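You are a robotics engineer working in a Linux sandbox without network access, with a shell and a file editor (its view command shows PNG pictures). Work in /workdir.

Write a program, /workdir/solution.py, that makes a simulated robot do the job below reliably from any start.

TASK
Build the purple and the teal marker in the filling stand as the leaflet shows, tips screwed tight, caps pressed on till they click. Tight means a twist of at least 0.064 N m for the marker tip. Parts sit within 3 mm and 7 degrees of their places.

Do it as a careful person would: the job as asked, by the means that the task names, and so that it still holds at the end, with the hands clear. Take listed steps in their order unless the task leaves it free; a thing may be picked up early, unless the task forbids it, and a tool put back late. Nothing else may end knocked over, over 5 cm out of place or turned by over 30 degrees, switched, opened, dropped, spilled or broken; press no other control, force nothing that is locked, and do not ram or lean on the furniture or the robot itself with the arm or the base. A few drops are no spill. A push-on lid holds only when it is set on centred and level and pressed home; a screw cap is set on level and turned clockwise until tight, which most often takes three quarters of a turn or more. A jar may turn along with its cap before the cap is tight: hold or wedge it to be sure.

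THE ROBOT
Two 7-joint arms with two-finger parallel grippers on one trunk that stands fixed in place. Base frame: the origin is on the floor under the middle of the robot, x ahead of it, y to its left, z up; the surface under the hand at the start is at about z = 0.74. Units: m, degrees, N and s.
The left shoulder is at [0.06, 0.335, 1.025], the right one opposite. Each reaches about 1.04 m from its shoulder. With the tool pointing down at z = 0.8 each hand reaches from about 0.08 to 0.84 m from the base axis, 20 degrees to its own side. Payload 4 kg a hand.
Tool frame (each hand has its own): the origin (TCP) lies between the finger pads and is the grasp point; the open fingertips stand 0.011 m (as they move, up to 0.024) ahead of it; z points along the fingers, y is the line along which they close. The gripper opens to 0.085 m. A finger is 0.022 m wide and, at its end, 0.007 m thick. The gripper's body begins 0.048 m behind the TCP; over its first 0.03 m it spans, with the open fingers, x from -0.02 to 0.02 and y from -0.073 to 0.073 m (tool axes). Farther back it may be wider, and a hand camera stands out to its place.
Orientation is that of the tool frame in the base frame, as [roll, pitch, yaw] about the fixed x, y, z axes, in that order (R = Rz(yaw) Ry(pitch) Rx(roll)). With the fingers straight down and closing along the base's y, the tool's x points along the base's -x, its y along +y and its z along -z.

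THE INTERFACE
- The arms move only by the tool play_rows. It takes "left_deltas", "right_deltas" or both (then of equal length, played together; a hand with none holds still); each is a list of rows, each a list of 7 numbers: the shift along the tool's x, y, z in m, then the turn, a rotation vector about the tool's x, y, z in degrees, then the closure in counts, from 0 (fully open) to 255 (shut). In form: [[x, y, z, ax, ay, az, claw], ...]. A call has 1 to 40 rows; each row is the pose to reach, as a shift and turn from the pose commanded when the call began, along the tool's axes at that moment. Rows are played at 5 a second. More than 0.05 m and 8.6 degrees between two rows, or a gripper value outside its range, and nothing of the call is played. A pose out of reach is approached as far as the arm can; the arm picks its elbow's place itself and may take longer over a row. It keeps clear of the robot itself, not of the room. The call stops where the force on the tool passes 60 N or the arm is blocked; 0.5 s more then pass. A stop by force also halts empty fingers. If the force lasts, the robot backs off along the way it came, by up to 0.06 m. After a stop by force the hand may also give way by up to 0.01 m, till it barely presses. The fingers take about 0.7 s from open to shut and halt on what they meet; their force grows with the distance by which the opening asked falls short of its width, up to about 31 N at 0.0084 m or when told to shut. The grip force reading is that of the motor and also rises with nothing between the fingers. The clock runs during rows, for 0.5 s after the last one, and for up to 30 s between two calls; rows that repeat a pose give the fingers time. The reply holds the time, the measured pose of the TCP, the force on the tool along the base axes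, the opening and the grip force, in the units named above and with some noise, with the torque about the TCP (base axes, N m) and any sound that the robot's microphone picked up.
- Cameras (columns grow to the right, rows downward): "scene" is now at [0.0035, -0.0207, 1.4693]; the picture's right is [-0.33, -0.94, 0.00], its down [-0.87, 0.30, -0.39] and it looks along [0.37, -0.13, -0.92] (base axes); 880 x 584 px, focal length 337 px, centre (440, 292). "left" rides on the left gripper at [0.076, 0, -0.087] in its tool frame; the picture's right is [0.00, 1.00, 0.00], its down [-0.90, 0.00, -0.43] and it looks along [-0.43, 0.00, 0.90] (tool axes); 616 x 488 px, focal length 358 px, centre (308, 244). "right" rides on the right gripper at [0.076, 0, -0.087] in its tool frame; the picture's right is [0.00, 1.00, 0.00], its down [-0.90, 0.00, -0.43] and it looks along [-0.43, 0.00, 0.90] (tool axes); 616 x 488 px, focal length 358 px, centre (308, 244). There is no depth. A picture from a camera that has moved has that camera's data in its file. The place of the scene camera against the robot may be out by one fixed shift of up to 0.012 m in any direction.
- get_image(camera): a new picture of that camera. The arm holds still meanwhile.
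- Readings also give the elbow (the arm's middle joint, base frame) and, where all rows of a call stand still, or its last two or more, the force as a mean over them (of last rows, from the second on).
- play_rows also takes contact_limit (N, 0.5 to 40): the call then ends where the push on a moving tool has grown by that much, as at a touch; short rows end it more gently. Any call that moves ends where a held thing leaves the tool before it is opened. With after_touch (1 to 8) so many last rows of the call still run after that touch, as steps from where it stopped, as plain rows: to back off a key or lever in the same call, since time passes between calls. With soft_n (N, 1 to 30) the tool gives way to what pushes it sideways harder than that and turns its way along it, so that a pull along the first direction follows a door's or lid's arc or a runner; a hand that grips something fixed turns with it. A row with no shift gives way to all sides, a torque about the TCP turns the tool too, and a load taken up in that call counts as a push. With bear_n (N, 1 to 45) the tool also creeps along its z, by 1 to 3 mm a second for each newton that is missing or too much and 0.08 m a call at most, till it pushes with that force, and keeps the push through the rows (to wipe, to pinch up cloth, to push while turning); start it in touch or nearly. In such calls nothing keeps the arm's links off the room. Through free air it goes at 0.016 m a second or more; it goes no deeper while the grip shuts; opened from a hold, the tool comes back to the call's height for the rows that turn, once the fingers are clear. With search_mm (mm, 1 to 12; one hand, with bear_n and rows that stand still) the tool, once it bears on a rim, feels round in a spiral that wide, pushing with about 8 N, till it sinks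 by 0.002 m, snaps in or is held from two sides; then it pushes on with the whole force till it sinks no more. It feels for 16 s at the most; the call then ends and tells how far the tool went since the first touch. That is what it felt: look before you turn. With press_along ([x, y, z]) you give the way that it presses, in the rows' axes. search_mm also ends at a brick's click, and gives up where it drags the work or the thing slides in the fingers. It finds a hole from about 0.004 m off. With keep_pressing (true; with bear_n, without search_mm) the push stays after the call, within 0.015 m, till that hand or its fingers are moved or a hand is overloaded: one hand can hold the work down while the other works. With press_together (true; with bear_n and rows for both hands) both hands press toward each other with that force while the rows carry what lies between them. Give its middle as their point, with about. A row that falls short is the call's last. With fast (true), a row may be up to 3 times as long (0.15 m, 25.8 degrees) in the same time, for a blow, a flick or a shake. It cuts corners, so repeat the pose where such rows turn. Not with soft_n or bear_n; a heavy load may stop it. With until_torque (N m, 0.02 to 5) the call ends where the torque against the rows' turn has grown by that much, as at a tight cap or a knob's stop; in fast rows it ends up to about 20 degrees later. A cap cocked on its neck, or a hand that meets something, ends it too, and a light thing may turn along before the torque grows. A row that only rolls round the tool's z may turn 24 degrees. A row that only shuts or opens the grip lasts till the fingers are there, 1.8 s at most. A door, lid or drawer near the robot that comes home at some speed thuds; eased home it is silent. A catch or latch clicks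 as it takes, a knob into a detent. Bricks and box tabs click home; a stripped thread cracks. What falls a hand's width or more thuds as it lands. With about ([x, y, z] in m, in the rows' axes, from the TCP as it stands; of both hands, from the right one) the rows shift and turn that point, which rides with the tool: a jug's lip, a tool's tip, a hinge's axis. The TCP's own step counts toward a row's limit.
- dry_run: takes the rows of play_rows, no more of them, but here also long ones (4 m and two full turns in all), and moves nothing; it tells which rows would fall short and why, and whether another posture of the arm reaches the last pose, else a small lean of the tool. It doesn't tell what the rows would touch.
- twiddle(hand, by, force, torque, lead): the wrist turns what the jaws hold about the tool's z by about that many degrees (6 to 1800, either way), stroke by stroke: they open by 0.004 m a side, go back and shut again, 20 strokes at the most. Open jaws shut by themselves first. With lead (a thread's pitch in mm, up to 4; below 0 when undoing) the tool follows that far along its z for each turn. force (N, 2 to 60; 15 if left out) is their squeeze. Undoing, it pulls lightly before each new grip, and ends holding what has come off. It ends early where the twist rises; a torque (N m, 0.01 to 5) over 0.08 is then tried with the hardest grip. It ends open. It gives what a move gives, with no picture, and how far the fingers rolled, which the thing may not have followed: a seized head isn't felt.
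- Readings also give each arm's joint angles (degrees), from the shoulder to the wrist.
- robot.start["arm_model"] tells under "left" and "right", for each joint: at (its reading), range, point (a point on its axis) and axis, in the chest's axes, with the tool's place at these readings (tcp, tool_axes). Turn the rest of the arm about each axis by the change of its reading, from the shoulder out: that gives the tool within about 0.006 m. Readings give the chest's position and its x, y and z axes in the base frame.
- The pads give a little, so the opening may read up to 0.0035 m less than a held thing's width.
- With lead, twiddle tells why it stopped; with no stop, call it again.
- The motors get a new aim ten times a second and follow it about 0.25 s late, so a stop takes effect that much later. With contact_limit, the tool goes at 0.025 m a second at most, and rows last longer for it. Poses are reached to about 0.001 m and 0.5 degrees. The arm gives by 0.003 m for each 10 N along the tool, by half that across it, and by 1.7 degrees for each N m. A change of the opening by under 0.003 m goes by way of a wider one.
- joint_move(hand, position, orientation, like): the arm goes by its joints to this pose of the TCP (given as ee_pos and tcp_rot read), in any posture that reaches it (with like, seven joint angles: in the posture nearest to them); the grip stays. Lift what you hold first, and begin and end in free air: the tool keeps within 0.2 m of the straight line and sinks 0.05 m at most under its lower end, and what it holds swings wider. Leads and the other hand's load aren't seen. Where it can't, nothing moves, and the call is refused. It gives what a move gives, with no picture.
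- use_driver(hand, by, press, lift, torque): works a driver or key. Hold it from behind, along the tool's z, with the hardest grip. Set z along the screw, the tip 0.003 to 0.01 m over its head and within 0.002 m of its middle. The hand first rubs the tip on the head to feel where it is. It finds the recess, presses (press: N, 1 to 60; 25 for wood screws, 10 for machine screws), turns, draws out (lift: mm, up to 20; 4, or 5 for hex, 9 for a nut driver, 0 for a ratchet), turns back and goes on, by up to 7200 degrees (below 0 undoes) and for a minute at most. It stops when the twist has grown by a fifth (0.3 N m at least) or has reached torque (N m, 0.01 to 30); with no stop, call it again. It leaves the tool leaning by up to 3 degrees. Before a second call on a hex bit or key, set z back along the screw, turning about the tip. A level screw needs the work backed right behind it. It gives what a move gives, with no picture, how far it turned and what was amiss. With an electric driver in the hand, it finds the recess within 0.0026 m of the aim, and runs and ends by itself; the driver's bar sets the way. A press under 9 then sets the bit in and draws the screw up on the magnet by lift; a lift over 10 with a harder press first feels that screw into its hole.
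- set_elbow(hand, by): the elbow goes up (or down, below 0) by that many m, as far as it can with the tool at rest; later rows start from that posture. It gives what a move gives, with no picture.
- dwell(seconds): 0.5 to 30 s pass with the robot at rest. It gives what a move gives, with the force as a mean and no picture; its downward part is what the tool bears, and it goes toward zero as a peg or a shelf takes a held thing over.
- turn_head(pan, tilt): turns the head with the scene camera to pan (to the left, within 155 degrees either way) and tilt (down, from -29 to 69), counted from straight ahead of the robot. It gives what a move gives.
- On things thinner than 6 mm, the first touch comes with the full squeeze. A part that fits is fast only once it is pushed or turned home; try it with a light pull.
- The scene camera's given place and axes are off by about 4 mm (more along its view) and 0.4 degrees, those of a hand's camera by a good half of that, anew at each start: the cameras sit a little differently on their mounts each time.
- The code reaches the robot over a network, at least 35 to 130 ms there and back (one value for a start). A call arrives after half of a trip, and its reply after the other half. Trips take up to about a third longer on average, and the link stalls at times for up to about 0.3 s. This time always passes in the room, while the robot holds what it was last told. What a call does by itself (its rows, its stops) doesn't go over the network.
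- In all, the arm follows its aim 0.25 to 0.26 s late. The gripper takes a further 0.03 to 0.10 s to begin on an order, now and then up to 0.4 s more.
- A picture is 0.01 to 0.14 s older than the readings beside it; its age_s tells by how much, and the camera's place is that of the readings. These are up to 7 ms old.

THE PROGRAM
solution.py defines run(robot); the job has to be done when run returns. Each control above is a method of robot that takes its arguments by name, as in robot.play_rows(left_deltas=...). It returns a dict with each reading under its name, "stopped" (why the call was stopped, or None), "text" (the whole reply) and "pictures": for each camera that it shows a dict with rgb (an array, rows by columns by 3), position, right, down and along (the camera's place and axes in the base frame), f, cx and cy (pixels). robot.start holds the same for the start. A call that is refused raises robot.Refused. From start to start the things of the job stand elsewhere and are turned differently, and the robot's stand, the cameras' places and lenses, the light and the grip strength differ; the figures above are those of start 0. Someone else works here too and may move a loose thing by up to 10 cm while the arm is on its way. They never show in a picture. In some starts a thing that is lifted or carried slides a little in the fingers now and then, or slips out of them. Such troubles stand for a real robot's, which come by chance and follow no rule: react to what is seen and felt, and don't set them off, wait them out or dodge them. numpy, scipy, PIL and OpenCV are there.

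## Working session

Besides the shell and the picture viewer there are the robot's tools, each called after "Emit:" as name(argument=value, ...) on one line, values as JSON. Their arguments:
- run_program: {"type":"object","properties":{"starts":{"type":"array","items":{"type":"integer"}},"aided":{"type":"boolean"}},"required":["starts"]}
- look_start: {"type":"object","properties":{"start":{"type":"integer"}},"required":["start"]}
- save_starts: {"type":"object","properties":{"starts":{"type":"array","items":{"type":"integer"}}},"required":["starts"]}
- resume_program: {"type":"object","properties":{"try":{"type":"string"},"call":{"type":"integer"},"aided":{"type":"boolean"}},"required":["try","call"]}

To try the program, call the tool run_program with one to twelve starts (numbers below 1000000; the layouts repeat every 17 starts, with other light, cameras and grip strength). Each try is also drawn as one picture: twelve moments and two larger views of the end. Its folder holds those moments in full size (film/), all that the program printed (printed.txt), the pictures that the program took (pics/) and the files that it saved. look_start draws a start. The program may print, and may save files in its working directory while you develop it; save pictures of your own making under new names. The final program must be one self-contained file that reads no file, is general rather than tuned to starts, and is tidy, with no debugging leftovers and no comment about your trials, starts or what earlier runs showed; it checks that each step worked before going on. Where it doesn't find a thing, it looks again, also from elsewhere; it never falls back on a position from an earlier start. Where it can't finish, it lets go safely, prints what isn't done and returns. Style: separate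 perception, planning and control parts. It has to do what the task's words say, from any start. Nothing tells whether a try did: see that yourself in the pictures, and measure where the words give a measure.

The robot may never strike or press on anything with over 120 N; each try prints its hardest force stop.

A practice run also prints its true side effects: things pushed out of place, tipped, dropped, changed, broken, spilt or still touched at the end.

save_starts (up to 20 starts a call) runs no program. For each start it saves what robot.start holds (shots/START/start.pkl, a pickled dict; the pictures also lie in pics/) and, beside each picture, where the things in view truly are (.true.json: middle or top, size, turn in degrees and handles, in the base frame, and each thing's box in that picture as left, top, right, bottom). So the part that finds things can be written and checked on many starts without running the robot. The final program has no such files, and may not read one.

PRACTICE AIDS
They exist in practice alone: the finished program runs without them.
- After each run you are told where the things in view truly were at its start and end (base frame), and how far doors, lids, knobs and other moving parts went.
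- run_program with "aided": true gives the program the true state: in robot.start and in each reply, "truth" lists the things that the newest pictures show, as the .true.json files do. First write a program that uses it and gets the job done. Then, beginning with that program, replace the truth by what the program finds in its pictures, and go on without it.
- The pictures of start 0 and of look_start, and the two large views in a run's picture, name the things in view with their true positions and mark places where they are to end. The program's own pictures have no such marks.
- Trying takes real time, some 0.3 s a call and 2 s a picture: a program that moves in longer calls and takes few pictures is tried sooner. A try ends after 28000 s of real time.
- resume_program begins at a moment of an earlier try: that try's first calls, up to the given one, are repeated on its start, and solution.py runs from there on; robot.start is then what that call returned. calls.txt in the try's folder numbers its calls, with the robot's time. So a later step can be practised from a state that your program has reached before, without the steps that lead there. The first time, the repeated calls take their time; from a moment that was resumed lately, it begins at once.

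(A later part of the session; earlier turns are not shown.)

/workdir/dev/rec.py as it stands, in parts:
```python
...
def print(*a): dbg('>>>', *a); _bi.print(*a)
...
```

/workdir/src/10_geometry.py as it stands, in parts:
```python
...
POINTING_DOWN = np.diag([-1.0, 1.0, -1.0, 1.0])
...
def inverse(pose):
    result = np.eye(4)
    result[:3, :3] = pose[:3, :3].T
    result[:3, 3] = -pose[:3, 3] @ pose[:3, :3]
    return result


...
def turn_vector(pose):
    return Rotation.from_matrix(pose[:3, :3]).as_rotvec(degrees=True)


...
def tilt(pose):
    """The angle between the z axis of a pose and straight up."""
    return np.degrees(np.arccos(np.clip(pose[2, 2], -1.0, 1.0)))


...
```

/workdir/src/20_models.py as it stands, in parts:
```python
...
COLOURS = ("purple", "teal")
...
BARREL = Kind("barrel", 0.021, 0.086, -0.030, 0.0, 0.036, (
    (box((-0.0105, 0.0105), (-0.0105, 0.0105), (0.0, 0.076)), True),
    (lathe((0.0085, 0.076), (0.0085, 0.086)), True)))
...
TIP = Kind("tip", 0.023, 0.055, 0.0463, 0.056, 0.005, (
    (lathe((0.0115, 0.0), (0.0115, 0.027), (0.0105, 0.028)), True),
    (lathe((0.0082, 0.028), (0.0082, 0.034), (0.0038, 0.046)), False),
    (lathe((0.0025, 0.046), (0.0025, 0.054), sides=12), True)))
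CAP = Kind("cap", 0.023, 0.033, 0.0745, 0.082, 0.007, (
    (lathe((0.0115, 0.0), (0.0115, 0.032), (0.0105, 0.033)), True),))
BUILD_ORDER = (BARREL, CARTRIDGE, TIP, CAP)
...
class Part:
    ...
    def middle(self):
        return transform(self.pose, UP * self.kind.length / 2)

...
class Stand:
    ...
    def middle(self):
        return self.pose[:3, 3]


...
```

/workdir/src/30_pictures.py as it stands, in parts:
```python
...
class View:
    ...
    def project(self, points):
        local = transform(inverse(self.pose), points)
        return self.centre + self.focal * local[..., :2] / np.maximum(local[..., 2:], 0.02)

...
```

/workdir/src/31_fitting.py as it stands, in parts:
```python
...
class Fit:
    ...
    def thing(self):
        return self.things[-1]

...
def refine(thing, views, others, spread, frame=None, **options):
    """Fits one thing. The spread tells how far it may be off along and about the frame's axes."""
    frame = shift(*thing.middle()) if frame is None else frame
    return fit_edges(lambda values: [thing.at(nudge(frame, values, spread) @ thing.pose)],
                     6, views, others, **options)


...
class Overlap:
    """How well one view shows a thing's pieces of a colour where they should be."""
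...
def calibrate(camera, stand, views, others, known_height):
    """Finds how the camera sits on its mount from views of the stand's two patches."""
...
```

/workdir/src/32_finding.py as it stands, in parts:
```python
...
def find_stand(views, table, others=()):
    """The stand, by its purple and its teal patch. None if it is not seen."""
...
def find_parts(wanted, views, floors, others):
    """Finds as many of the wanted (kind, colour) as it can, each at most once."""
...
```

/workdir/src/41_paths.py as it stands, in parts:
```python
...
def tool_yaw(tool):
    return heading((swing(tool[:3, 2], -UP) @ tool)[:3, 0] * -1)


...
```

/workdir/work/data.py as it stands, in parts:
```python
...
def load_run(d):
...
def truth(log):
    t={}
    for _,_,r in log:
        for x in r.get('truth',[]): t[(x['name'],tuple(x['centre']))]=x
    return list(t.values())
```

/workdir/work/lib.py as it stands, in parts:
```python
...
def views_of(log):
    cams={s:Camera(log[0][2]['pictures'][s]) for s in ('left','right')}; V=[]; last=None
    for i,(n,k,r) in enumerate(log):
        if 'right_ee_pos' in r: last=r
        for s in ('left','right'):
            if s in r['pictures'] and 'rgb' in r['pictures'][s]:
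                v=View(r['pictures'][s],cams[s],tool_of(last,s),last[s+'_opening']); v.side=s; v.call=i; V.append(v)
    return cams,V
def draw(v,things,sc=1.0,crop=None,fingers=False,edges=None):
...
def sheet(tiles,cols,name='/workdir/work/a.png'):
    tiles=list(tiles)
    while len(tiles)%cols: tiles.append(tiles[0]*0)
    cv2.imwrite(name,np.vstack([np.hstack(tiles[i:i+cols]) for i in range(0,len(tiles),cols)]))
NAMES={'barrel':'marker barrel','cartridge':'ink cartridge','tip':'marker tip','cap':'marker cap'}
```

```bash
cd /workdir && cat src/32_finding.py src/41_paths.py src/50_arm.py
```

```text
# ======================================================================================
# Perception: finding the things
# ======================================================================================

def blobs(view, colour):
    """The patches of a colour: middle, area, and direction of the long axis, in pixels."""
    mask = (view.colours[colour] & ~view.fingers).astype(np.uint8)
    count, labels, stats, middles = cv2.connectedComponentsWithStats(mask)
    for label in range(1, count):
        left, top, width, height, area = stats[label]
        if area >= 40:
            spots = np.argwhere(labels[top:top + height, left:left + width] == label)[:, ::-1]
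            yield middles[label], area, np.linalg.eigh(np.cov(spots.T))[1][:, 1]


def find_stand(views, table, others=()):
    """The stand, by its purple and its teal patch. None if it is not seen."""
    top = table + STAND_SIZE[2]
    guesses = []
    for view in views:
        spots = [[view.at_height(middle, top) for middle, _, _ in blobs(view, colour)]
                 for colour in COLOURS]
        for purple, teal in itertools.product(*spots):
            if abs(np.linalg.norm(teal - purple) - 0.08) < 0.012:
                pose = shift(*(purple + teal) / 2) @ turn(z=heading(teal - purple))
                guesses.append(Stand(pose @ shift(y=-PATCHES["teal"][:, 1].mean())))

    def score(stand):
        return min(agreement(stand, colour, views, others) for colour in COLOURS)

    fitted = [refine(stand, views, others, ON_THE_LEVEL).thing
              for stand in sorted(guesses, key=score, reverse=True)[:3]]
    best = max(fitted, key=score, default=None)
    return best if best and score(best) > 0.5 else None


def resting_parts(kind, colour, floor, direction):
    """The ways in which a part can rest on a level surface; lying, it points along a heading."""
    if kind is CARTRIDGE:
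        yield Part(kind, colour, shift(z=floor + BLOCK_FLOOR), (BLOCK_HEIGHT - BLOCK_FLOOR, 1.0))
    else:
        yield Part(kind, colour, shift(z=floor))
    for way in (direction, direction + 180):
        yield Part(kind, colour, shift(z=floor + kind.width / 2) @ turn(z=way) @ turn(y=90))


def guess_parts(view, kind, colour, floor, others):
    """Parts that would explain a patch of colour in one view."""
    for middle, area, axis in blobs(view, colour):
        spot = view.at_height(middle, floor + kind.width / 2)
        direction = heading(view.at_height(middle + axis, spot[2]) - spot)
        if not (WORK_AREA[0] < spot[0] < WORK_AREA[1] and WORK_AREA[2] < spot[1] < WORK_AREA[3]):
            continue
        for part in resting_parts(kind, colour, floor, direction):
            body = next(corners for corners, _, coloured in part.pieces() if coloured).mean(0)
            part = part.at(shift(*view.at_height(middle, body[2]) - body) @ part.pose)
            overlap = Overlap(view, part, colour, others)
            if overlap.seen and 0.5 * overlap.area < area < 1.7 * overlap.area:
                error = view.at_height(middle, body[2]) - view.at_height(overlap.centroid, body[2])
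                yield part.at(shift(*error) @ part.pose)


def find_parts(wanted, views, floors, others):
    """Finds as many of the wanted (kind, colour) as it can, each at most once."""
    candidates = []
    for (kind, colour), floor in itertools.product(wanted, floors):
        guesses = []
        for view in views:
            for part in guess_parts(view, kind, colour, floor, others):
                if not any(np.linalg.norm(part.middle() - other.middle()) < 0.003
                           and part.pose[:3, 2] @ other.pose[:3, 2] > 0.99 for other in guesses):
                    guesses.append(part)
        guesses.sort(key=lambda part: -agreement(part, colour, views, others))
        candidates += [refine(part, views, others, ON_THE_LEVEL, reaches=(6, 3)).thing
                       for part in guesses[:4]]

    def score(part):
        known = [*others, *found]
        overlaps = [Overlap(view, part, part.colour, known) for view in views]
        on_sheet = floors[0] + 0.008 > part.corners()[:, 2].min() and max(
            overlap.on_table for overlap in overlaps) < 0.15
        taken = any(np.linalg.norm(part.middle() - other.middle()) < 0.015 for other in found)
        return 0.0 if on_sheet or taken else agreement(part, part.colour, views, known)

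    found = []
    while candidates:
        scores = [score(part) for part in candidates]
        best = candidates[int(np.argmax(scores))]
        if max(scores) < 0.6:
            break
        found.append(best)
        candidates = [part for part in candidates
                      if (part.kind, part.colour) != (best.kind, best.colour)]
    return found


WORK_AREA = (0.15, 1.0, -0.55, 0.60)
NEAR_EDGE = 0.30     # nothing tall stands between the robot and this x
TALL = 0.6
CELL = 0.0025
GRID = (round((WORK_AREA[1] - WORK_AREA[0]) / CELL), round((WORK_AREA[3] - WORK_AREA[2]) / CELL))


def cells(points):
    """The (row, column) of the height maps that each point lies over, as fractions."""
    return (np.asarray(points)[..., :2] - (WORK_AREA[0], WORK_AREA[2])) / CELL


def footprint(corners):
    mask = np.zeros(GRID, np.uint8)
    fill(mask, hull(cells(corners)[:, ::-1]), 1)
    return mask > 0


def map_clutter(views, table, known):
    """How high the things that are not known may stand. A place is free where some view sees bare
    table through it, or low wooden things below it. What no view clears counts as tall."""
    def plan_of(view, mask, level):
        lens = np.array([[view.focal, 0, view.centre[0]], [0, view.focal, view.centre[1]], [0, 0, 1]])
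        plane = np.array([[0, CELL, WORK_AREA[0]], [CELL, 0, WORK_AREA[2]],
                          [0, 0, table + level], [0, 0, 1]])
        return cv2.warpPerspective(mask.view(np.uint8), lens @ (inverse(view.pose) @ plane)[:3],
                                   GRID[::-1], flags=cv2.INTER_NEAREST | cv2.WARP_INVERSE_MAP)

    heights, mirrors = np.full(GRID, TALL, np.float32), np.zeros(GRID, np.float32)
    for level in np.arange(0.15, -0.001, -0.005):
        low = level < BLOCK_HEIGHT
        free = sum(plan_of(view, view.table if low else view.table | view.wood, level)
                   for view in views) > 0
        heights[free] = level
        if level < 0.05:
            # The sides of a shiny thing mirror the table, so only its top fails to clear.
            looks = sum(plan_of(view, ~view.fingers, level) for view in views)
            mirrors = np.maximum(mirrors, (level + 0.005) * (~free & (looks > 1)), dtype=np.float32)
    heights = np.maximum(heights, mirrors)
    before_table = heights[:round((NEAR_EDGE - WORK_AREA[0]) / CELL)]
    np.minimum(before_table, 0.05, out=before_table)
    for corners in (corners for thing in known for corners in thing.solids()):
        heights[grown(footprint(corners), 3)] = 0.0
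    return cv2.morphologyEx(heights, cv2.MORPH_OPEN, np.ones((3, 3), np.uint8))


# ======================================================================================
# Planning: what the arms reach, and their ways from pose to pose
# ======================================================================================

SIDE_SIGN = {"left": 1.0, "right": -1.0}
UPPER_ARM, FOREARM = 0.4208, 0.3143
MAX_STRETCH = 0.715
CRUISE_HEIGHT = 0.17       # of the lowest point of hand and load over the table


def shoulder(side):
    return np.array([0.06, SIDE_SIGN[side] * 0.335, 1.025])


def wrist(tool):
    return tool[:3, 3] - WRIST_BEHIND_TCP * tool[:3, 2]


@dataclass
class Posture:
    """How an arm stands at a tool pose when its elbow is up."""
    stretch: float     # from shoulder to wrist
    twist: float       # of the forearm
    bend: float        # of the wrist
    roll: float        # of the hand

    @classmethod
    def at(cls, side, tool):
        reach = wrist(tool) - shoulder(side)
        stretch, way = np.linalg.norm(reach), unit(reach)
        along = min((UPPER_ARM ** 2 - FOREARM ** 2 + stretch ** 2) / (2 * stretch), UPPER_ARM - 1e-4)
        elbow = along * way + np.sqrt(UPPER_ARM ** 2 - along ** 2) * unit(UP - way * way[2])
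        forearm, pointing = unit(reach - elbow), tool[:3, 2]
        hinge = unit(np.cross(forearm, pointing))
        return cls(stretch, angle_about(forearm, unit(np.cross(elbow, forearm)), hinge),
                   np.degrees(np.arccos(np.clip(forearm @ pointing, -1.0, 1.0))),
                   angle_about(-pointing, hinge, -tool[:3, 1]))

    def possible(self):
        return (0.30 < self.stretch <= MAX_STRETCH and abs(self.twist) < 115
                and 22 < self.bend < 112 and abs(self.roll) < 152)

    def strain(self):
        """Zero for an easy posture, about one near a limit."""
        return (max(self.stretch - 0.67, 0) / 0.045 + max(abs(self.twist) - 60, 0) / 55
                + max(40 - self.bend, self.bend - 95, 0) / 18 + max(abs(self.roll) - 110, 0) / 42)


def drawn_in(side, tool):
    """The pose, moved level toward the shoulder as far as it takes to be in reach."""
    def fits(pose):
        posture = Posture.at(side, pose)
        return posture.stretch <= MAX_STRETCH + 0.005 and posture.bend <= 114

    inward = unit((shoulder(side) - wrist(tool)) * [1, 1, 0])
    for distance in np.arange(0.0, 0.15, 0.004):
        pose = shift(*inward * distance) @ tool
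        if fits(pose):
            break
    return pose


def tool_pose(position, yaw, pointing=-UP):
    """The tool pointing a given way. At yaw 0 the camera is on the robot's side of the hand."""
    return placed(swing(-UP, pointing) @ turn(z=yaw) @ POINTING_DOWN, position)


def tool_yaw(tool):
    return heading((swing(tool[:3, 2], -UP) @ tool)[:3, 0] * -1)


def straight(start, goal, step=0.03, angle=8.0):
    """Evenly spaced poses after the start, up to the goal."""
    distance, rotation = gap(start, goal)
    count = int(max(np.ceil(distance / step), np.ceil(rotation / angle), 1))
    return [blend(start, goal, (i + 1) / count) for i in range(count)]


def cruise(side, start, goal, roll, points, floor):
    """Poses from over the start to over the goal that keep the points (tool frame) over the
    floor height and turn the hand the way that its wrist allows. None if there is no such way."""
    yaw = tool_yaw(start)
    short = wrap(tool_yaw(goal) - yaw)
    for yaw_change, via_upright in itertools.product(
            (short, short - np.copysign(360, short)), (0.0, 4.0)):
        count = int(max(np.linalg.norm(goal[:2, 3] - start[:2, 3]) / 0.04, abs(yaw_change) / 7,
                        (tilt(start @ POINTING_DOWN) + tilt(goal @ POINTING_DOWN)) / 8)) + 1
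        poses = []
        for share in np.linspace(0, 1, count + 1):
            pointing = unit((1 - share) * start[:3, 2] + share * goal[:3, 2]
                            - via_upright * share * (1 - share) * UP)
            poses.append(tool_pose((1 - share) * start[:3, 3] + share * goal[:3, 3],
                                   yaw + share * yaw_change, pointing))
        height = floor - min((points @ pose[2, :3]).min() for pose in poses)
        poses = [drawn_in(side, raised(pose, max(height - pose[2, 3], 0.0))) for pose in poses]
        postures = [Posture.at(side, pose) for pose in poses]
        rolls = np.unwrap([posture.roll for posture in postures], period=360)
        rolls += 360 * np.round((roll - rolls[0]) / 360)
        if abs(rolls[-1]) < 175 and np.abs(rolls).max() < max(175, abs(rolls[0]) + 5) and all(
                posture.bend > 12 and abs(posture.twist) < 140 and posture.stretch > 0.27
                for posture in postures[1:]):
            return poses
    return None


# ======================================================================================
# Control: one arm
# ======================================================================================

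class Trouble(Exception):
    """A step did not go as planned."""


class Arm:
    """Moves one hand to poses in the base frame and takes its pictures."""

    def __init__(self, robot, side):
        self.robot, self.side = robot, side
        self.camera = Camera()
        self.claw = 0.0
        self.read(robot.start)
        self.aim = self.pose

    def read(self, reply):
        self.reply = reply
        self.pose = shift(*reply[f"{self.side}_ee_pos"])
        self.pose[:3, :3] = Rotation.from_euler(
            "xyz", reply[f"{self.side}_tcp_rot"], degrees=True).as_matrix()
        self.opening = reply[f"{self.side}_opening"]
        self.roll = -SIDE_SIGN[self.side] * reply[f"{self.side}_joint angles"][6]
        return reply

    def rows(self, poses):
        steps = [inverse(self.aim) @ pose for pose in poses]
        return {f"{self.side}_deltas": [
            [*step[:3, 3].tolist(), *turn_vector(step).tolist(), self.claw] for step in steps]}

    def play(self, poses, **options):
        """Plays one call. Returns whether it ran to its end."""
        reply = self.read(self.robot.play_rows(**self.rows(poses), **options))
        distance, angle = gap(self.pose, poses[-1])
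        arrived = not reply["stopped"] and distance < 0.006 and angle < 3
        self.aim = poses[-1] if arrived and "bear_n" not in options else self.pose
        return arrived

    def follow(self, poses):
        """Goes through the poses in free air, in as few calls as it can."""
        dense, last = [], self.aim
        for pose in poses:
            dense += straight(last, pose, 0.045)
            last = pose
        while dense:
            count = 1
            while count < min(len(dense), 39) and gap(self.aim, dense[count])[1] < 160:
                count += 1
            leg, dense = dense[:count], dense[count:]
            if not self.play(leg if dense else leg + leg[-1:]):
                raise Trouble(f"the {self.side} arm stopped short: {self.reply['stopped']}")
        self.aim = blend(self.aim, self.pose, 0.3)

    def set_opening(self, opening):
        self.claw = float(np.clip(255 * (1 - opening / FULL_OPENING), 0, 255))

    def look(self):
        picture = self.robot.get_image(camera=self.side)["pictures"][self.side]
        return View(picture, self.camera, self.pose, self.opening)
```

```bash
cd /workdir && cat dev/rec.py dev/survey.py work/data.py work/lib.py work/t7.py
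```

```text
# ---- development only ----
import pickle as _pk, time as _tm, traceback as _tb, builtins as _bi
np.set_printoptions(precision=4, suppress=True, linewidth=200)
_out = open('log.txt', 'w')
def dbg(*a): _bi.print(*a, file=_out, flush=True)
def print(*a): dbg('>>>', *a); _bi.print(*a)
class _Rec:
    def __init__(s, robot):
        s._r = robot; s.start = robot.start; s.Refused = robot.Refused; s.log = [('start', {}, s._slim(robot.start))]; s.last = robot.start; s.truth = {}
    def _slim(s, r):
        r = dict(r); r['pictures'] = {c: {k: v for k, v in p.items() if k != 'rgb'} for c, p in r.get('pictures', {}).items()}; return r
    def __getattr__(s, name):
        f = getattr(s._r, name)
        def call(**k):
            r = f(**k); s.log.append((name, k, s._slim(r)))
            if 'time' in r: s.last = r
            extra = [l for l in r['text'].split('\n') if not l.startswith(('left_', 'right_', 'time', 'chest', 'head pan', 'left joints allow', 'right joints allow'))]
            side = 'left' if 'left_deltas' in k or k.get('hand') == 'left' else 'right'
            if name not in ('get_image', 'dry_run'):
                dbg('  #%d %s t=%s' % (len(s.log) - 1, name, r.get('time')), side[0], len(k.get(side + '_deltas', [])), {a: b for a, b in k.items() if 'deltas' not in a} or '', r[side + '_ee_pos'], r[side + '_tcp_rot'], 'F', r[side + '_contact_force'], 'w', r[side + '_opening'], 'J', [round(j) for j in r[side + '_joint angles']], r['stopped'] or '', extra or '')
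            elif name == 'dry_run':
                if 'every row' not in r['text']: dbg('  #%d dry' % (len(s.log) - 1), r['text'][:300])
            else: dbg('  #%d picture' % (len(s.log) - 1), k['camera'])
            return r
        return call
    def save(s): _pk.dump(s.log, open('log.pkl', 'wb'))
_run = run
def run(robot):
    r = _Rec(robot)
    try: _run(r)
    except Exception: print(_tb.format_exc())
    finally: r.save()
class Camera: pass
class View:
    def __init__(s,*a): pass
def overhead(x,y,yaw,h=0.40):
    t=turn(z=yaw)@turn(y=25.5)@POINTING_DOWN
    return placed(t,np.array([x,y,0.74+h])-t[:3,:3]@CAMERA_IN_TOOL)
def go(arm,goal):
    c=cruise(arm.side,arm.aim,goal,arm.roll,hand_points(0.085),0.91)
    print('go',Posture.at(arm.side,goal),Posture.at(arm.side,goal).possible(),c is not None)
    if c is not None: arm.follow(c+[drawn_in(arm.side,goal)])
def run(robot):
    L,R=Arm(robot,'left'),Arm(robot,'right')
    go(L,tool_pose([0.30,0.52,1.08],90))
    for x,y,yaw in [(0.45,-0.10,-90),(0.58,0.14,-90),(0.62,0.06,180),(0.62,-0.24,180),(0.40,-0.22,180),(0.40,0.08,180)]:
        go(R,overhead(x,y,yaw)); R.look()
    st=[t for t in robot.start['truth'] if t['name']=='filling stand'][0]
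    c=np.array(st['centre']); az=heading(c-shoulder('right'))
    for roll,off,h in [(-90,0.03,0.93),(-10,-0.05,0.97),(60,0.05,0.93),(130,0.0,0.95)]:
        yaw=az-180+roll
        t=tool_pose([0,0,0],yaw); ray=t[:3,:3]@CAMERA_AXIS; cam=t[:3,:3]@CAMERA_IN_TOOL
        p=np.array([c[0],c[1],0.778])+t[:3,1]*off-ray*(h+cam[2]-0.778)/-ray[2]-cam
        go(R,placed(t,p)); R.look()
import pickle,glob,cv2,numpy as np,json,os
def load_run(d):
    "-> list of (call, args, reply) with rgb restored"
    log=pickle.load(open(d+'/log.pkl','rb'))
    files={c:sorted(glob.glob(f'{d}/pics/*_{c}.png')) for c in ('left','right','scene')}
    n={c:0 for c in files}
    for name,k,r in log:
        for c,p in r['pictures'].items():
            if n[c]<len(files[c]): p['file']=files[c][n[c]]; p['rgb']=cv2.imread(files[c][n[c]])[:,:,::-1].copy(); n[c]+=1
    return log
def truth(log):
    t={}
    for _,_,r in log:
        for x in r.get('truth',[]): t[(x['name'],tuple(x['centre']))]=x
    return list(t.values())
import glob as _g
exec(''.join(open(f).read() for f in sorted(_g.glob('/workdir/src/[1-4]*.py'))))
from data import *
np.set_printoptions(precision=3,suppress=True,linewidth=170)
def tool_of(r,side):
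    T=shift(*r[side+'_ee_pos']); T[:3,:3]=Rotation.from_euler('xyz',r[side+'_tcp_rot'],degrees=True).as_matrix(); return T
def views_of(log):
    cams={s:Camera(log[0][2]['pictures'][s]) for s in ('left','right')}; V=[]; last=None
    for i,(n,k,r) in enumerate(log):
        if 'right_ee_pos' in r: last=r
        for s in ('left','right'):
            if s in r['pictures'] and 'rgb' in r['pictures'][s]:
                v=View(r['pictures'][s],cams[s],tool_of(last,s),last[s+'_opening']); v.side=s; v.call=i; V.append(v)
    return cams,V
def draw(v,things,sc=1.0,crop=None,fingers=False,edges=None):
    im=(255*np.clip(v.rgb[:,:,::-1]/255,0,1)**0.6).astype(np.uint8).copy()
    if fingers: im[v.fingers,2]=120
    o=np.zeros(2)
    if crop is not None:
        c,h=crop; sc=sc/(2*h); o=np.array(c)-h; n=int(round(2*h*sc))
        im=cv2.warpAffine(im,np.array([[sc,0,-o[0]*sc],[0,sc,-o[1]*sc]]),(n,n),flags=cv2.INTER_CUBIC)
    else: im=cv2.warpAffine(im,np.array([[sc,0,0],[0,sc,0.]]),tuple((v.size*sc).astype(int)),flags=cv2.INTER_CUBIC)
    for p in silhouettes(v,things): cv2.polylines(im,[np.clip((p.polygon-o)*sc*16,-1e6,1e6).astype(np.int32)],True,(0,255,255),1,cv2.LINE_AA,4)
    if edges:
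        for g in edges.groups:
            for p in (g[2]-o)*sc: cv2.circle(im,tuple(int(round(u)) for u in p),1,(0,0,255),-1)
    return im
def sheet(tiles,cols,name='/workdir/work/a.png'):
    tiles=list(tiles)
    while len(tiles)%cols: tiles.append(tiles[0]*0)
    cv2.imwrite(name,np.vstack([np.hstack(tiles[i:i+cols]) for i in range(0,len(tiles),cols)]))
NAMES={'barrel':'marker barrel','cartridge':'ink cartridge','tip':'marker tip','cap':'marker cap'}
from lib import *
import sys,time
maps=[]
for s in map(int,sys.argv[1:]):
    log=load_run(f'../runs/012_start{s}'); T=truth(log); cams,V=views_of(log); R=[v for v in V if v.side=='right']
    t0=time.time(); st=find_stand(R[:7],0.74); t1=time.time()
    st=calibrate(cams['right'],st,R,[],False); t2=time.time()
    ts=[t for t in T if t['name']=='filling stand'][0]
    print(s,'stand err',((st.middle()-ts['centre']-[0,0,.019])*1e3).round(1),round(wrap(heading(st.pose[:3,0])-ts['yaw']),1),cams['right'].calibrated,(cams['right'].mount[:3,3]*1e3).round(1),turn_vector(cams['right'].mount).round(2),round(cams['right'].edge_bias,2))
    table=st.pose[2,3]-0.038
    P=find_parts(list(itertools.product(BUILD_ORDER,COLOURS)),R[:7],[table],[st]); t3=time.time()
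    out=[]
    for p in P:
        t=min([t for t in T if t['name']==NAMES[p.kind.name]],key=lambda t:np.linalg.norm(p.middle()-t['centre']))
        out.append('%s %s %.2f%s'%(p.colour[0]+p.kind.name[:3],((p.middle()-t['centre'])[:2]*1e3).round(1),agreement(p,p.colour,R[:7],[st]+[q for q in P if q is not p]),' %.0f'%wrap(heading(p.pose[:3,2])-t['yaw']-90) if p.lying() else ''))
    H=map_clutter(R[:7]+[V[0]],table,[st]+P); t4=time.time()
    print('   ',len(P),' | '.join(out),np.diff([t0,t1,t2,t3,t4]).round(1))
    maps.append(cv2.applyColorMap(np.clip(H[::-1,::-1]/0.15*255,0,255).astype(np.uint8),cv2.COLORMAP_TURBO))
maps.append(cv2.resize(draw(R[3],[st]+P,fingers=True),maps[0].shape[1::-1]))
sheet(maps,4)
```

```bash
cd /workdir/work && cat mont.py pr.sh && ls ../runs/012_start4 ../runs/012_start4/pics && python t7.py 4 5 8 11
```

```text
import sys
from PIL import Image
# mont.py out cols scale [crop l,t,r,b|-] files...
out=sys.argv[1]; cols=int(sys.argv[2]); sc=float(sys.argv[3]); crop=sys.argv[4]
ims=[Image.open(f).convert('RGB') for f in sys.argv[5:]]
if crop!='-': ims=[i.crop(tuple(map(int,crop.split(',')))) for i in ims]
ims=[i.resize((int(i.width*sc),int(i.height*sc)),Image.BICUBIC) for i in ims]
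w=max(i.width for i in ims); h=max(i.height for i in ims)
W=Image.new('RGB',(w*cols,h*((len(ims)+cols-1)//cols)))
for k,i in enumerate(ims): W.paste(i,((k%cols)*w,(k//cols)*h))
W.save(out)
sed 's/move right//; s/right_//g; s/| joint angles: \[[^]]*\]//; s/ J \[[^]]*\]//; s/| right joints allow[^]]*\]//; s/contact_force/F/; s/gripper_force/gf/' $1/printed.txt | cut -c1-${2:-220}
../runs/012_start4:
calls.txt
film
film.png
log.pkl
pics
printed.txt
solution.py

../runs/012_start4/pics:
000_left.json
000_left.png
000_right.json
000_right.png
000_scene.json
000_scene.png
004_right.json
004_right.png
006_right.json
006_right.png
009_right.json
009_right.png
011_right.json
011_right.png
014_right.json
014_right.png
016_right.json
016_right.png
019_right.json
019_right.png
021_right.json
021_right.png
024_right.json
024_right.png
026_right.json
026_right.png
4 stand err [ 1.2 -0.8 -0. ] -0.1 True [-2.4 -1.9 -5.2] [-0.02  0.02  0.06] 0.27
    8 tcap [ 1.4 -0. ] 0.95 | pbar [ 1.4 -0.4] 0.93 1 | tbar [ 1.4 -0.2] 0.92 -0 | pcap [ 1.4 -0.9] 0.89 | pcar [ 0.4 -0.8] 0.87 | tcar [0.4 0. ] 0.83 | ttip [ 1.8 -0.1] 0.80 | ptip [ 1.3 -0.5] 0.78 [0.4 0.1 3.5 0.2]
5 stand err [-0.   0.2 -0.1] -0.1 True [-0.9 -0.6 -2.4] [-0.05  0.01 -0.13] 0.36
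    8 tcap [0.5 1. ] 0.94 | tbar [0.1 1. ] 0.94 -0 | pbar [1.  0.5] 0.91 0 | pcap [ 62.2 114.8] 0.92 -116 | pcar [0.1 1.2] 0.80 | ttip [0.9 0.7] 0.79 | tcar [0.  1.1] 0.76 | ptip [0.9 1.9] 0.76 [0.3 0.1 3.5 0.2]
8 stand err [1. 0. 0.] 0.3 True [ 2.8  0.4 -3.1] [-0.09 -0.13 -0.04] 0.09
    8 tcap [ 0.9 -0.1] 0.95 | tbar [ 1.2 -0.2] 0.95 0 | pbar [1.1 0.5] 0.93 -0 | pcap [ -13.  -117.6] 0.93 -59 | pcar [ 1.  -0.5] 0.87 | tcar [ 1.2 -0.6] 0.84 | ttip [1.3 0.4] 0.82 | ptip [0.8 0.3] 0.82 [0.4 0.1 3.4 0.2]
11 stand err [-0.2 -1.1 -0.6] 0.4 True [ 1.3 -0.9 -5.2] [-0.28 -0.28 -0.11] 0.25
    8 tcap [-1.  -0.7] 0.96 | tbar [-0.1 -1.3] 0.95 0 | pbar [-0.6 -0.4] 0.92 -0 | pcap [-0.6 -0.7] 0.91 | pcar [-0.7 -1.3] 0.88 | ttip [-0.6 -1.5] 0.83 | tcar [-1.4 -1.6] 0.82 | ptip [-0.7 -1.3] 0.77 [0.3 0.1 3.1 0.2]
```

View /workdir/work/a.png

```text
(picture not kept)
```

```bash
cd /workdir/work && cat > t9.py <<'E'
from lib import *
import sys
tiles=[]
for s in (5,8):
    log=load_run(f'../runs/012_start{s}'); T=truth(log); cams,V=views_of(log); R=[v for v in V if v.side=='right']
    st=find_stand(R[:7],0.74); st=calibrate(cams['right'],st,R,[],False)
    P=find_parts(list(itertools.product(BUILD_ORDER,COLOURS)),R[:7],[0.74],[st])
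    p=[p for p in P if p.kind is CAP and p.colour=='purple'][0]
    print(p.middle(),st.middle(),[(str(q),q.middle()) for q in P if q.kind is BARREL])
    for v in R[:7]:
        o=Overlap(v,p,'purple',[st]+[q for q in P if q is not p]); print(o.seen,o.score,o.area,o.on_table)
        tiles.append(draw(v,[p],220,(v.project(p.middle()),50)))
sheet(tiles,7)
E
python t9.py
```

```text
[ 0.558 -0.061  0.751] [0.53  0.051 0.778] [('teal barrel', array([ 0.637, -0.146,  0.75 ])), ('purple barrel', array([ 0.533, -0.059,  0.75 ]))]
False 0.0 121 0.0
False 0.0 200 0.0
True 0.9382871536523929 794 0.3538175046554935
True 0.9242957746478874 568 0.22356215213358072
True 0.9126016260162602 489 0.41970443349753694
False 0.0 178 0.0
False 0.0 173 0.0
[ 0.595 -0.086  0.751] [0.47  0.019 0.778] [('teal barrel', array([ 0.44 , -0.147,  0.75 ])), ('purple barrel', array([ 0.57 , -0.088,  0.75 ]))]
False 0.0 118 0.0
False 0.0 197 0.0
True 0.9449664429530201 745 0.26590693257359926
True 0.9353562005277045 758 0.5415879017013232
True 0.9208053691275168 745 0.5485714285714286
False 0.0 165 0.0
False 0.0 195 0.0
```

View /workdir/work/a.png

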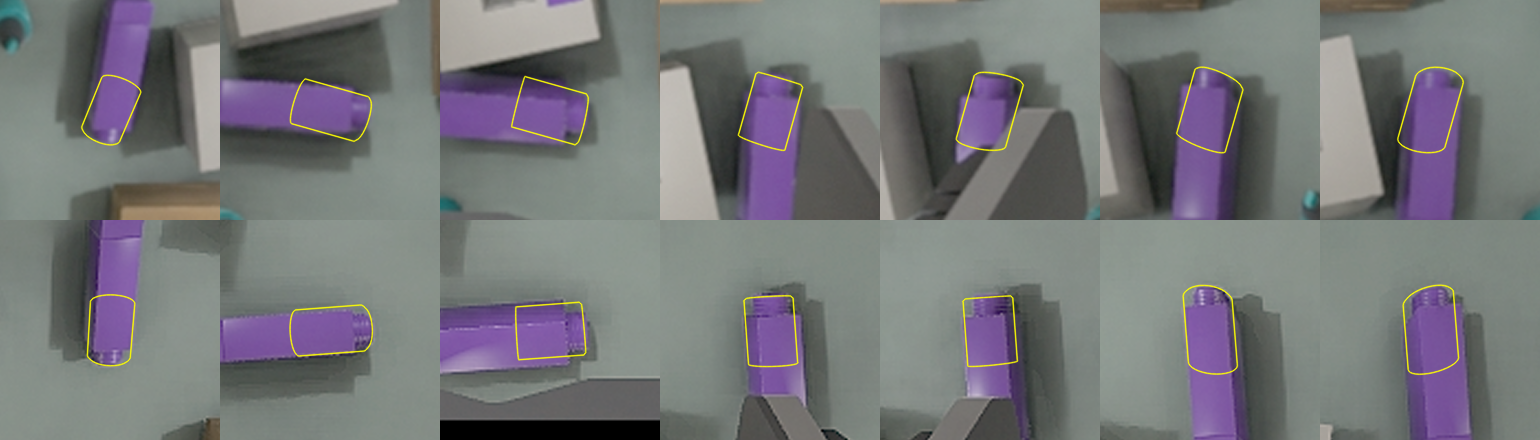

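```bash
cd /workdir/work && cat > t9.py <<'E'
from lib import *
import sys
for s in (4,8,11,5):
    log=load_run(f'../runs/012_start{s}'); T=truth(log); cams,V=views_of(log); R=[v for v in V if v.side=='right']
    st=find_stand(R[:7],0.74); st=calibrate(cams['right'],st,R,[],False)
    ts=[t for t in T if t['name']=='filling stand']
    print(s,[t['centre'] for t in ts],st.middle()*1e3)
    for v in R:
        f=refine(st,[v],[],ON_THE_LEVEL)
        print('   ',round(tool_yaw(v.tool)),round(tilt(v.tool@POINTING_DOWN)),((f.thing.middle()-st.middle())*1e3).round(2),f.matched,f.expected,((inverse(v.tool)@v.given)[:3,3]*1e3).round(1),v.focal)
E
python t9.py
```

```text
4 [[0.51, 0.057, 0.759]] [511.185  56.239 777.983]
    0 0 [0.21 0.13 0.  ] [62] [65] [ 75.5  -0.5 -87.5] 357.9
    -90 26 [ 0.25 -0.18  0.  ] [72] [76] [ 75.1   0.3 -87.4] 357.9
    -90 26 [ 0.08 -0.12  0.  ] [72] [76] [ 75.4   0.4 -87.7] 357.9
    180 26 [0.28 0.03 0.  ] [72] [76] [ 76.2   0.6 -87.1] 357.9
    -180 26 [0. 0. 0.] [0] [0] [ 76.    0.4 -87.2] 357.9
    -180 26 [-0.1   0.21  0.  ] [48] [49] [ 76.1   0.6 -87.4] 357.9
    180 25 [0.12 0.12 0.  ] [73] [76] [ 76.1   0.7 -87.4] 357.9
    131 0 [-0.19  0.1   0.  ] [92] [95] [ 76.1  -0.  -87.3] 357.9
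    -149 0 [0.06 0.24 0.  ] [78] [82] [ 75.7   0.6 -87.3] 357.9
    -79 0 [-0.02 -0.01  0.  ] [92] [99] [ 74.9   0.5 -87.4] 357.9
    -9 0 [-0.24 -0.32  0.  ] [96] [98] [ 75.6  -0.6 -87.4] 357.9
8 [[0.469, 0.019, 0.759]] [470.012  19.007 778.03 ]
    0 0 [ 0.06 -0.02  0.  ] [81] [85] [ 74.9  -0.5 -87.2] 357.9
    -90 25 [ 0.29 -0.03  0.  ] [76] [76] [ 75.4   0.6 -87.4] 357.9
    -90 25 [ 0.07 -0.01  0.  ] [38] [38] [ 75.5   0.6 -87.7] 357.9
    -180 25 [ 0.02 -0.06  0.  ] [64] [65] [ 76.4   0.  -87. ] 357.9
    -180 25 [0.24 0.81 0.  ] [14] [15] [ 76.5   0.3 -87.1] 357.9
    180 26 [ 0.1  -0.05  0.  ] [75] [78] [ 76.3   0.5 -87.3] 357.9
    180 26 [-0.01 -0.05  0.  ] [78] [78] [ 76.5   0.4 -87.3] 357.9
    131 0 [-0.1   0.07  0.  ] [105] [105] [ 76.3  -0.2 -87.4] 357.9
    -149 0 [0.18 0.2  0.  ] [83] [84] [ 76.2   0.6 -87.3] 357.9
    -79 0 [ 0.03 -0.13  0.  ] [95] [97] [ 75.2   0.7 -87.3] 357.9
    -9 0 [-0.21 -0.03  0.  ] [90] [91] [ 75.2  -0.1 -87.3] 357.9
11 [[0.5, 0.058, 0.759]] [499.786  56.928 777.369]
    0 0 [-0.09 -0.08  0.  ] [66] [69] [ 76.   -0.6 -87.3] 357.9
    -90 25 [-0.09  0.    0.  ] [74] [76] [ 75.3  -0.3 -87.5] 357.9
    -90 26 [0.07 0.01 0.  ] [55] [59] [ 75.5  -0.4 -87.4] 357.9
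    -180 26 [0.05 0.14 0.  ] [73] [76] [ 75.3   0.3 -87.5] 357.9
    -180 26 [ 0.47 -0.05  0.  ] [8] [9] [ 75.6   0.5 -87.3] 357.9
    -180 26 [-0.06  0.02  0.  ] [71] [75] [ 75.7   0.5 -87.5] 357.9
    180 26 [ 0.04 -0.16  0.  ] [72] [76] [ 75.4   0.8 -87.5] 357.9
    132 0 [ 0.09 -0.03  0.  ] [94] [98] [ 75.9   0.6 -87. ] 357.9
    -148 0 [-0.03 -0.28  0.  ] [77] [83] [ 74.9   0.4 -87.3] 357.9
    -78 0 [-0.11  0.13  0.  ] [92] [98] [ 75.4  -0.5 -87.4] 357.9
    -8 0 [0.04 0.08 0.  ] [94] [95] [ 76.   -0.8 -87.5] 357.9
5 [[0.53, 0.051, 0.759]] [529.997  51.248 777.895]
    0 0 [0.06 0.01 0.  ] [62] [65] [ 75.5   0.2 -87.2] 357.9
    -90 26 [ 0.08 -0.04  0.  ] [73] [76] [ 76.2   0.3 -86.8] 357.9
    -90 26 [-0.11  0.01  0.  ] [72] [78] [ 76.2   0.2 -87.1] 357.9
    180 25 [0.25 0.06 0.  ] [73] [76] [ 75.7  -0.6 -86.9] 357.9
    -180 26 [-0.22 -0.1   0.  ] [35] [39] [ 76.   -0.7 -87.3] 357.9
    -180 26 [ 0.11 -0.03  0.  ] [50] [53] [ 76.2  -0.7 -87.1] 357.9
    -180 26 [-0.16 -0.02  0.  ] [73] [78] [ 75.9  -0.5 -87.1] 357.9
    130 0 [-0.07  0.04  0.  ] [97] [102] [ 75.2  -0.4 -87.5] 357.9
    -151 0 [ 0.16 -0.04  0.  ] [90] [91] [ 76.2  -0.3 -87.3] 357.9
    -81 0 [-0.1   0.01  0.  ] [97] [100] [ 76.2   0.1 -87.3] 357.9
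    -11 0 [ 0.04 -0.01  0.  ] [87] [89] [ 75.8   0.7 -87.4] 357.9
```

```bash
cd /workdir/work && cat > t9.py <<'E'
from lib import *
import sys
for s in range(1,13):
    log=load_run(f'../runs/012_start{s}'); T=truth(log); cams,V=views_of(log); R=[v for v in V if v.side=='right']
    st=find_stand(R[:7],0.74); st=calibrate(cams['right'],st,R,[],False)
    P=find_parts(list(itertools.product((BARREL,TIP),COLOURS)),R[:7],[0.74],[st])
    errs=[st.middle()-[t for t in T if t['name']=='filling stand'][0]['centre']-[0,0,.019]]
    for p in P:
        t=min([t for t in T if t['name']==NAMES[p.kind.name]],key=lambda t:np.linalg.norm(p.middle()-t['centre']))
        errs.append(p.middle()-t['centre'])
    A=np.vstack([np.hstack([v.tool[:3,:3],np.eye(3)]) for v in R]); b=np.concatenate([v.given[:3,3]-v.tool[:3,3] for v in R])
    x=np.linalg.lstsq(A,b,rcond=None)[0]
    M0=inverse(R[0].tool)@R[0].given
    br=np.concatenate([turn_vector(v.given@inverse(M0)@inverse(v.tool)) for v in R]); xr=np.linalg.lstsq(A,br,rcond=None)[0]
    print(s,'err',(np.mean(errs,0)*1e3).round(1),'c',(x[:3]*1e3).round(1),'d',(x[3:]*1e3).round(1),'res %.2f'%(np.std(A@x-b)*1e3),'rot',xr[3:].round(2),'res %.2f raw %.2f'%(np.std(A@xr-br),np.std(br)))
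E
python t9.py
```

```text
1 err [ 49.4 -12.1  -3.3] c [ 75.8   0.1 -87.1] d [ 0.5 -0.5  0.3] res 0.14 rot [ 0.01  0.   -0.02] res 0.03 raw 0.03
2 err [-0.2  0.9 -0. ] c [ 75.6  -0.  -86.8] d [-0.4  0.3  0.4] res 0.13 rot [ 0.07 -0.03 -0.11] res 0.02 raw 0.09
3 err [-0.1  0.5 -0.1] c [ 75.7   0.1 -87.1] d [-0.3  0.3  0.2] res 0.15 rot [ 0.   -0.01 -0.01] res 0.02 raw 0.03
4 err [ 1.4 -0.4 -0. ] c [ 75.7   0.  -87.1] d [ 0.3 -0.5  0.3] res 0.14 rot [ 0.02 -0.13 -0.04] res 0.03 raw 0.13
5 err [ 0.6  0.9 -0. ] c [ 75.7  -0.1 -87.1] d [0.2 0.6 0.2] res 0.14 rot [ 0.01 -0.02  0.06] res 0.03 raw 0.05
6 err [-0.   0.5  0. ] c [ 75.7  -0.  -86.7] d [-0.4  0.   0.5] res 0.19 rot [ 0.07 -0.06 -0.02] res 0.03 raw 0.08
7 err [-0.3  0.6  0.1] c [ 75.5   0.1 -86.8] d [ 0.1 -0.5  0.4] res 0.17 rot [ 0.14  0.06 -0.01] res 0.03 raw 0.11
8 err [1.1 0.2 0. ] c [ 75.7  -0.  -87.3] d [ 0.7 -0.3  0.1] res 0.12 rot [ 0.06  0.01 -0.12] res 0.03 raw 0.06
9 err [ 0.7  0.8 -0.1] c [ 75.7   0.  -86.9] d [0.7 0.2 0.5] res 0.18 rot [ 0.06 -0.01  0.08] res 0.03 raw 0.08
10 err [-0.3 -0.2  0. ] c [ 75.8   0.  -87.3] d [-0.5 -0.1  0.1] res 0.14 rot [ 0.04 -0.   -0.14] res 0.03 raw 0.03
11 err [-0.6 -1.1 -0.1] c [ 75.7  -0.  -86.9] d [-0.4 -0.6  0.4] res 0.13 rot [-0.06  0.05  0.01] res 0.03 raw 0.08
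12 err [0.5 0.1 0. ] c [ 75.8  -0.1 -87. ] d [ 0.5 -0.3  0.3] res 0.16 rot [-0.    0.01 -0.02] res 0.03 raw 0.06
```

```bash
cd /workdir
python work/mont.py work/a.png 2 1.0 - runs/012_start4/pics/000_scene.png $(ls runs/012_start4/film/* | sed -n 8p); ls runs/012_start4/film; grep -n "twiddle" -A3 runs/011_start0/printed.txt | cut -c1-420 | head -20
```

```text
00_0s.png
01_8s.png
02_8s.png
03_14s.png
04_14s.png
05_20s.png
06_20s.png
07_25s.png
08_25s.png
09_33s.png
10_33s.png
11_36s.png
```

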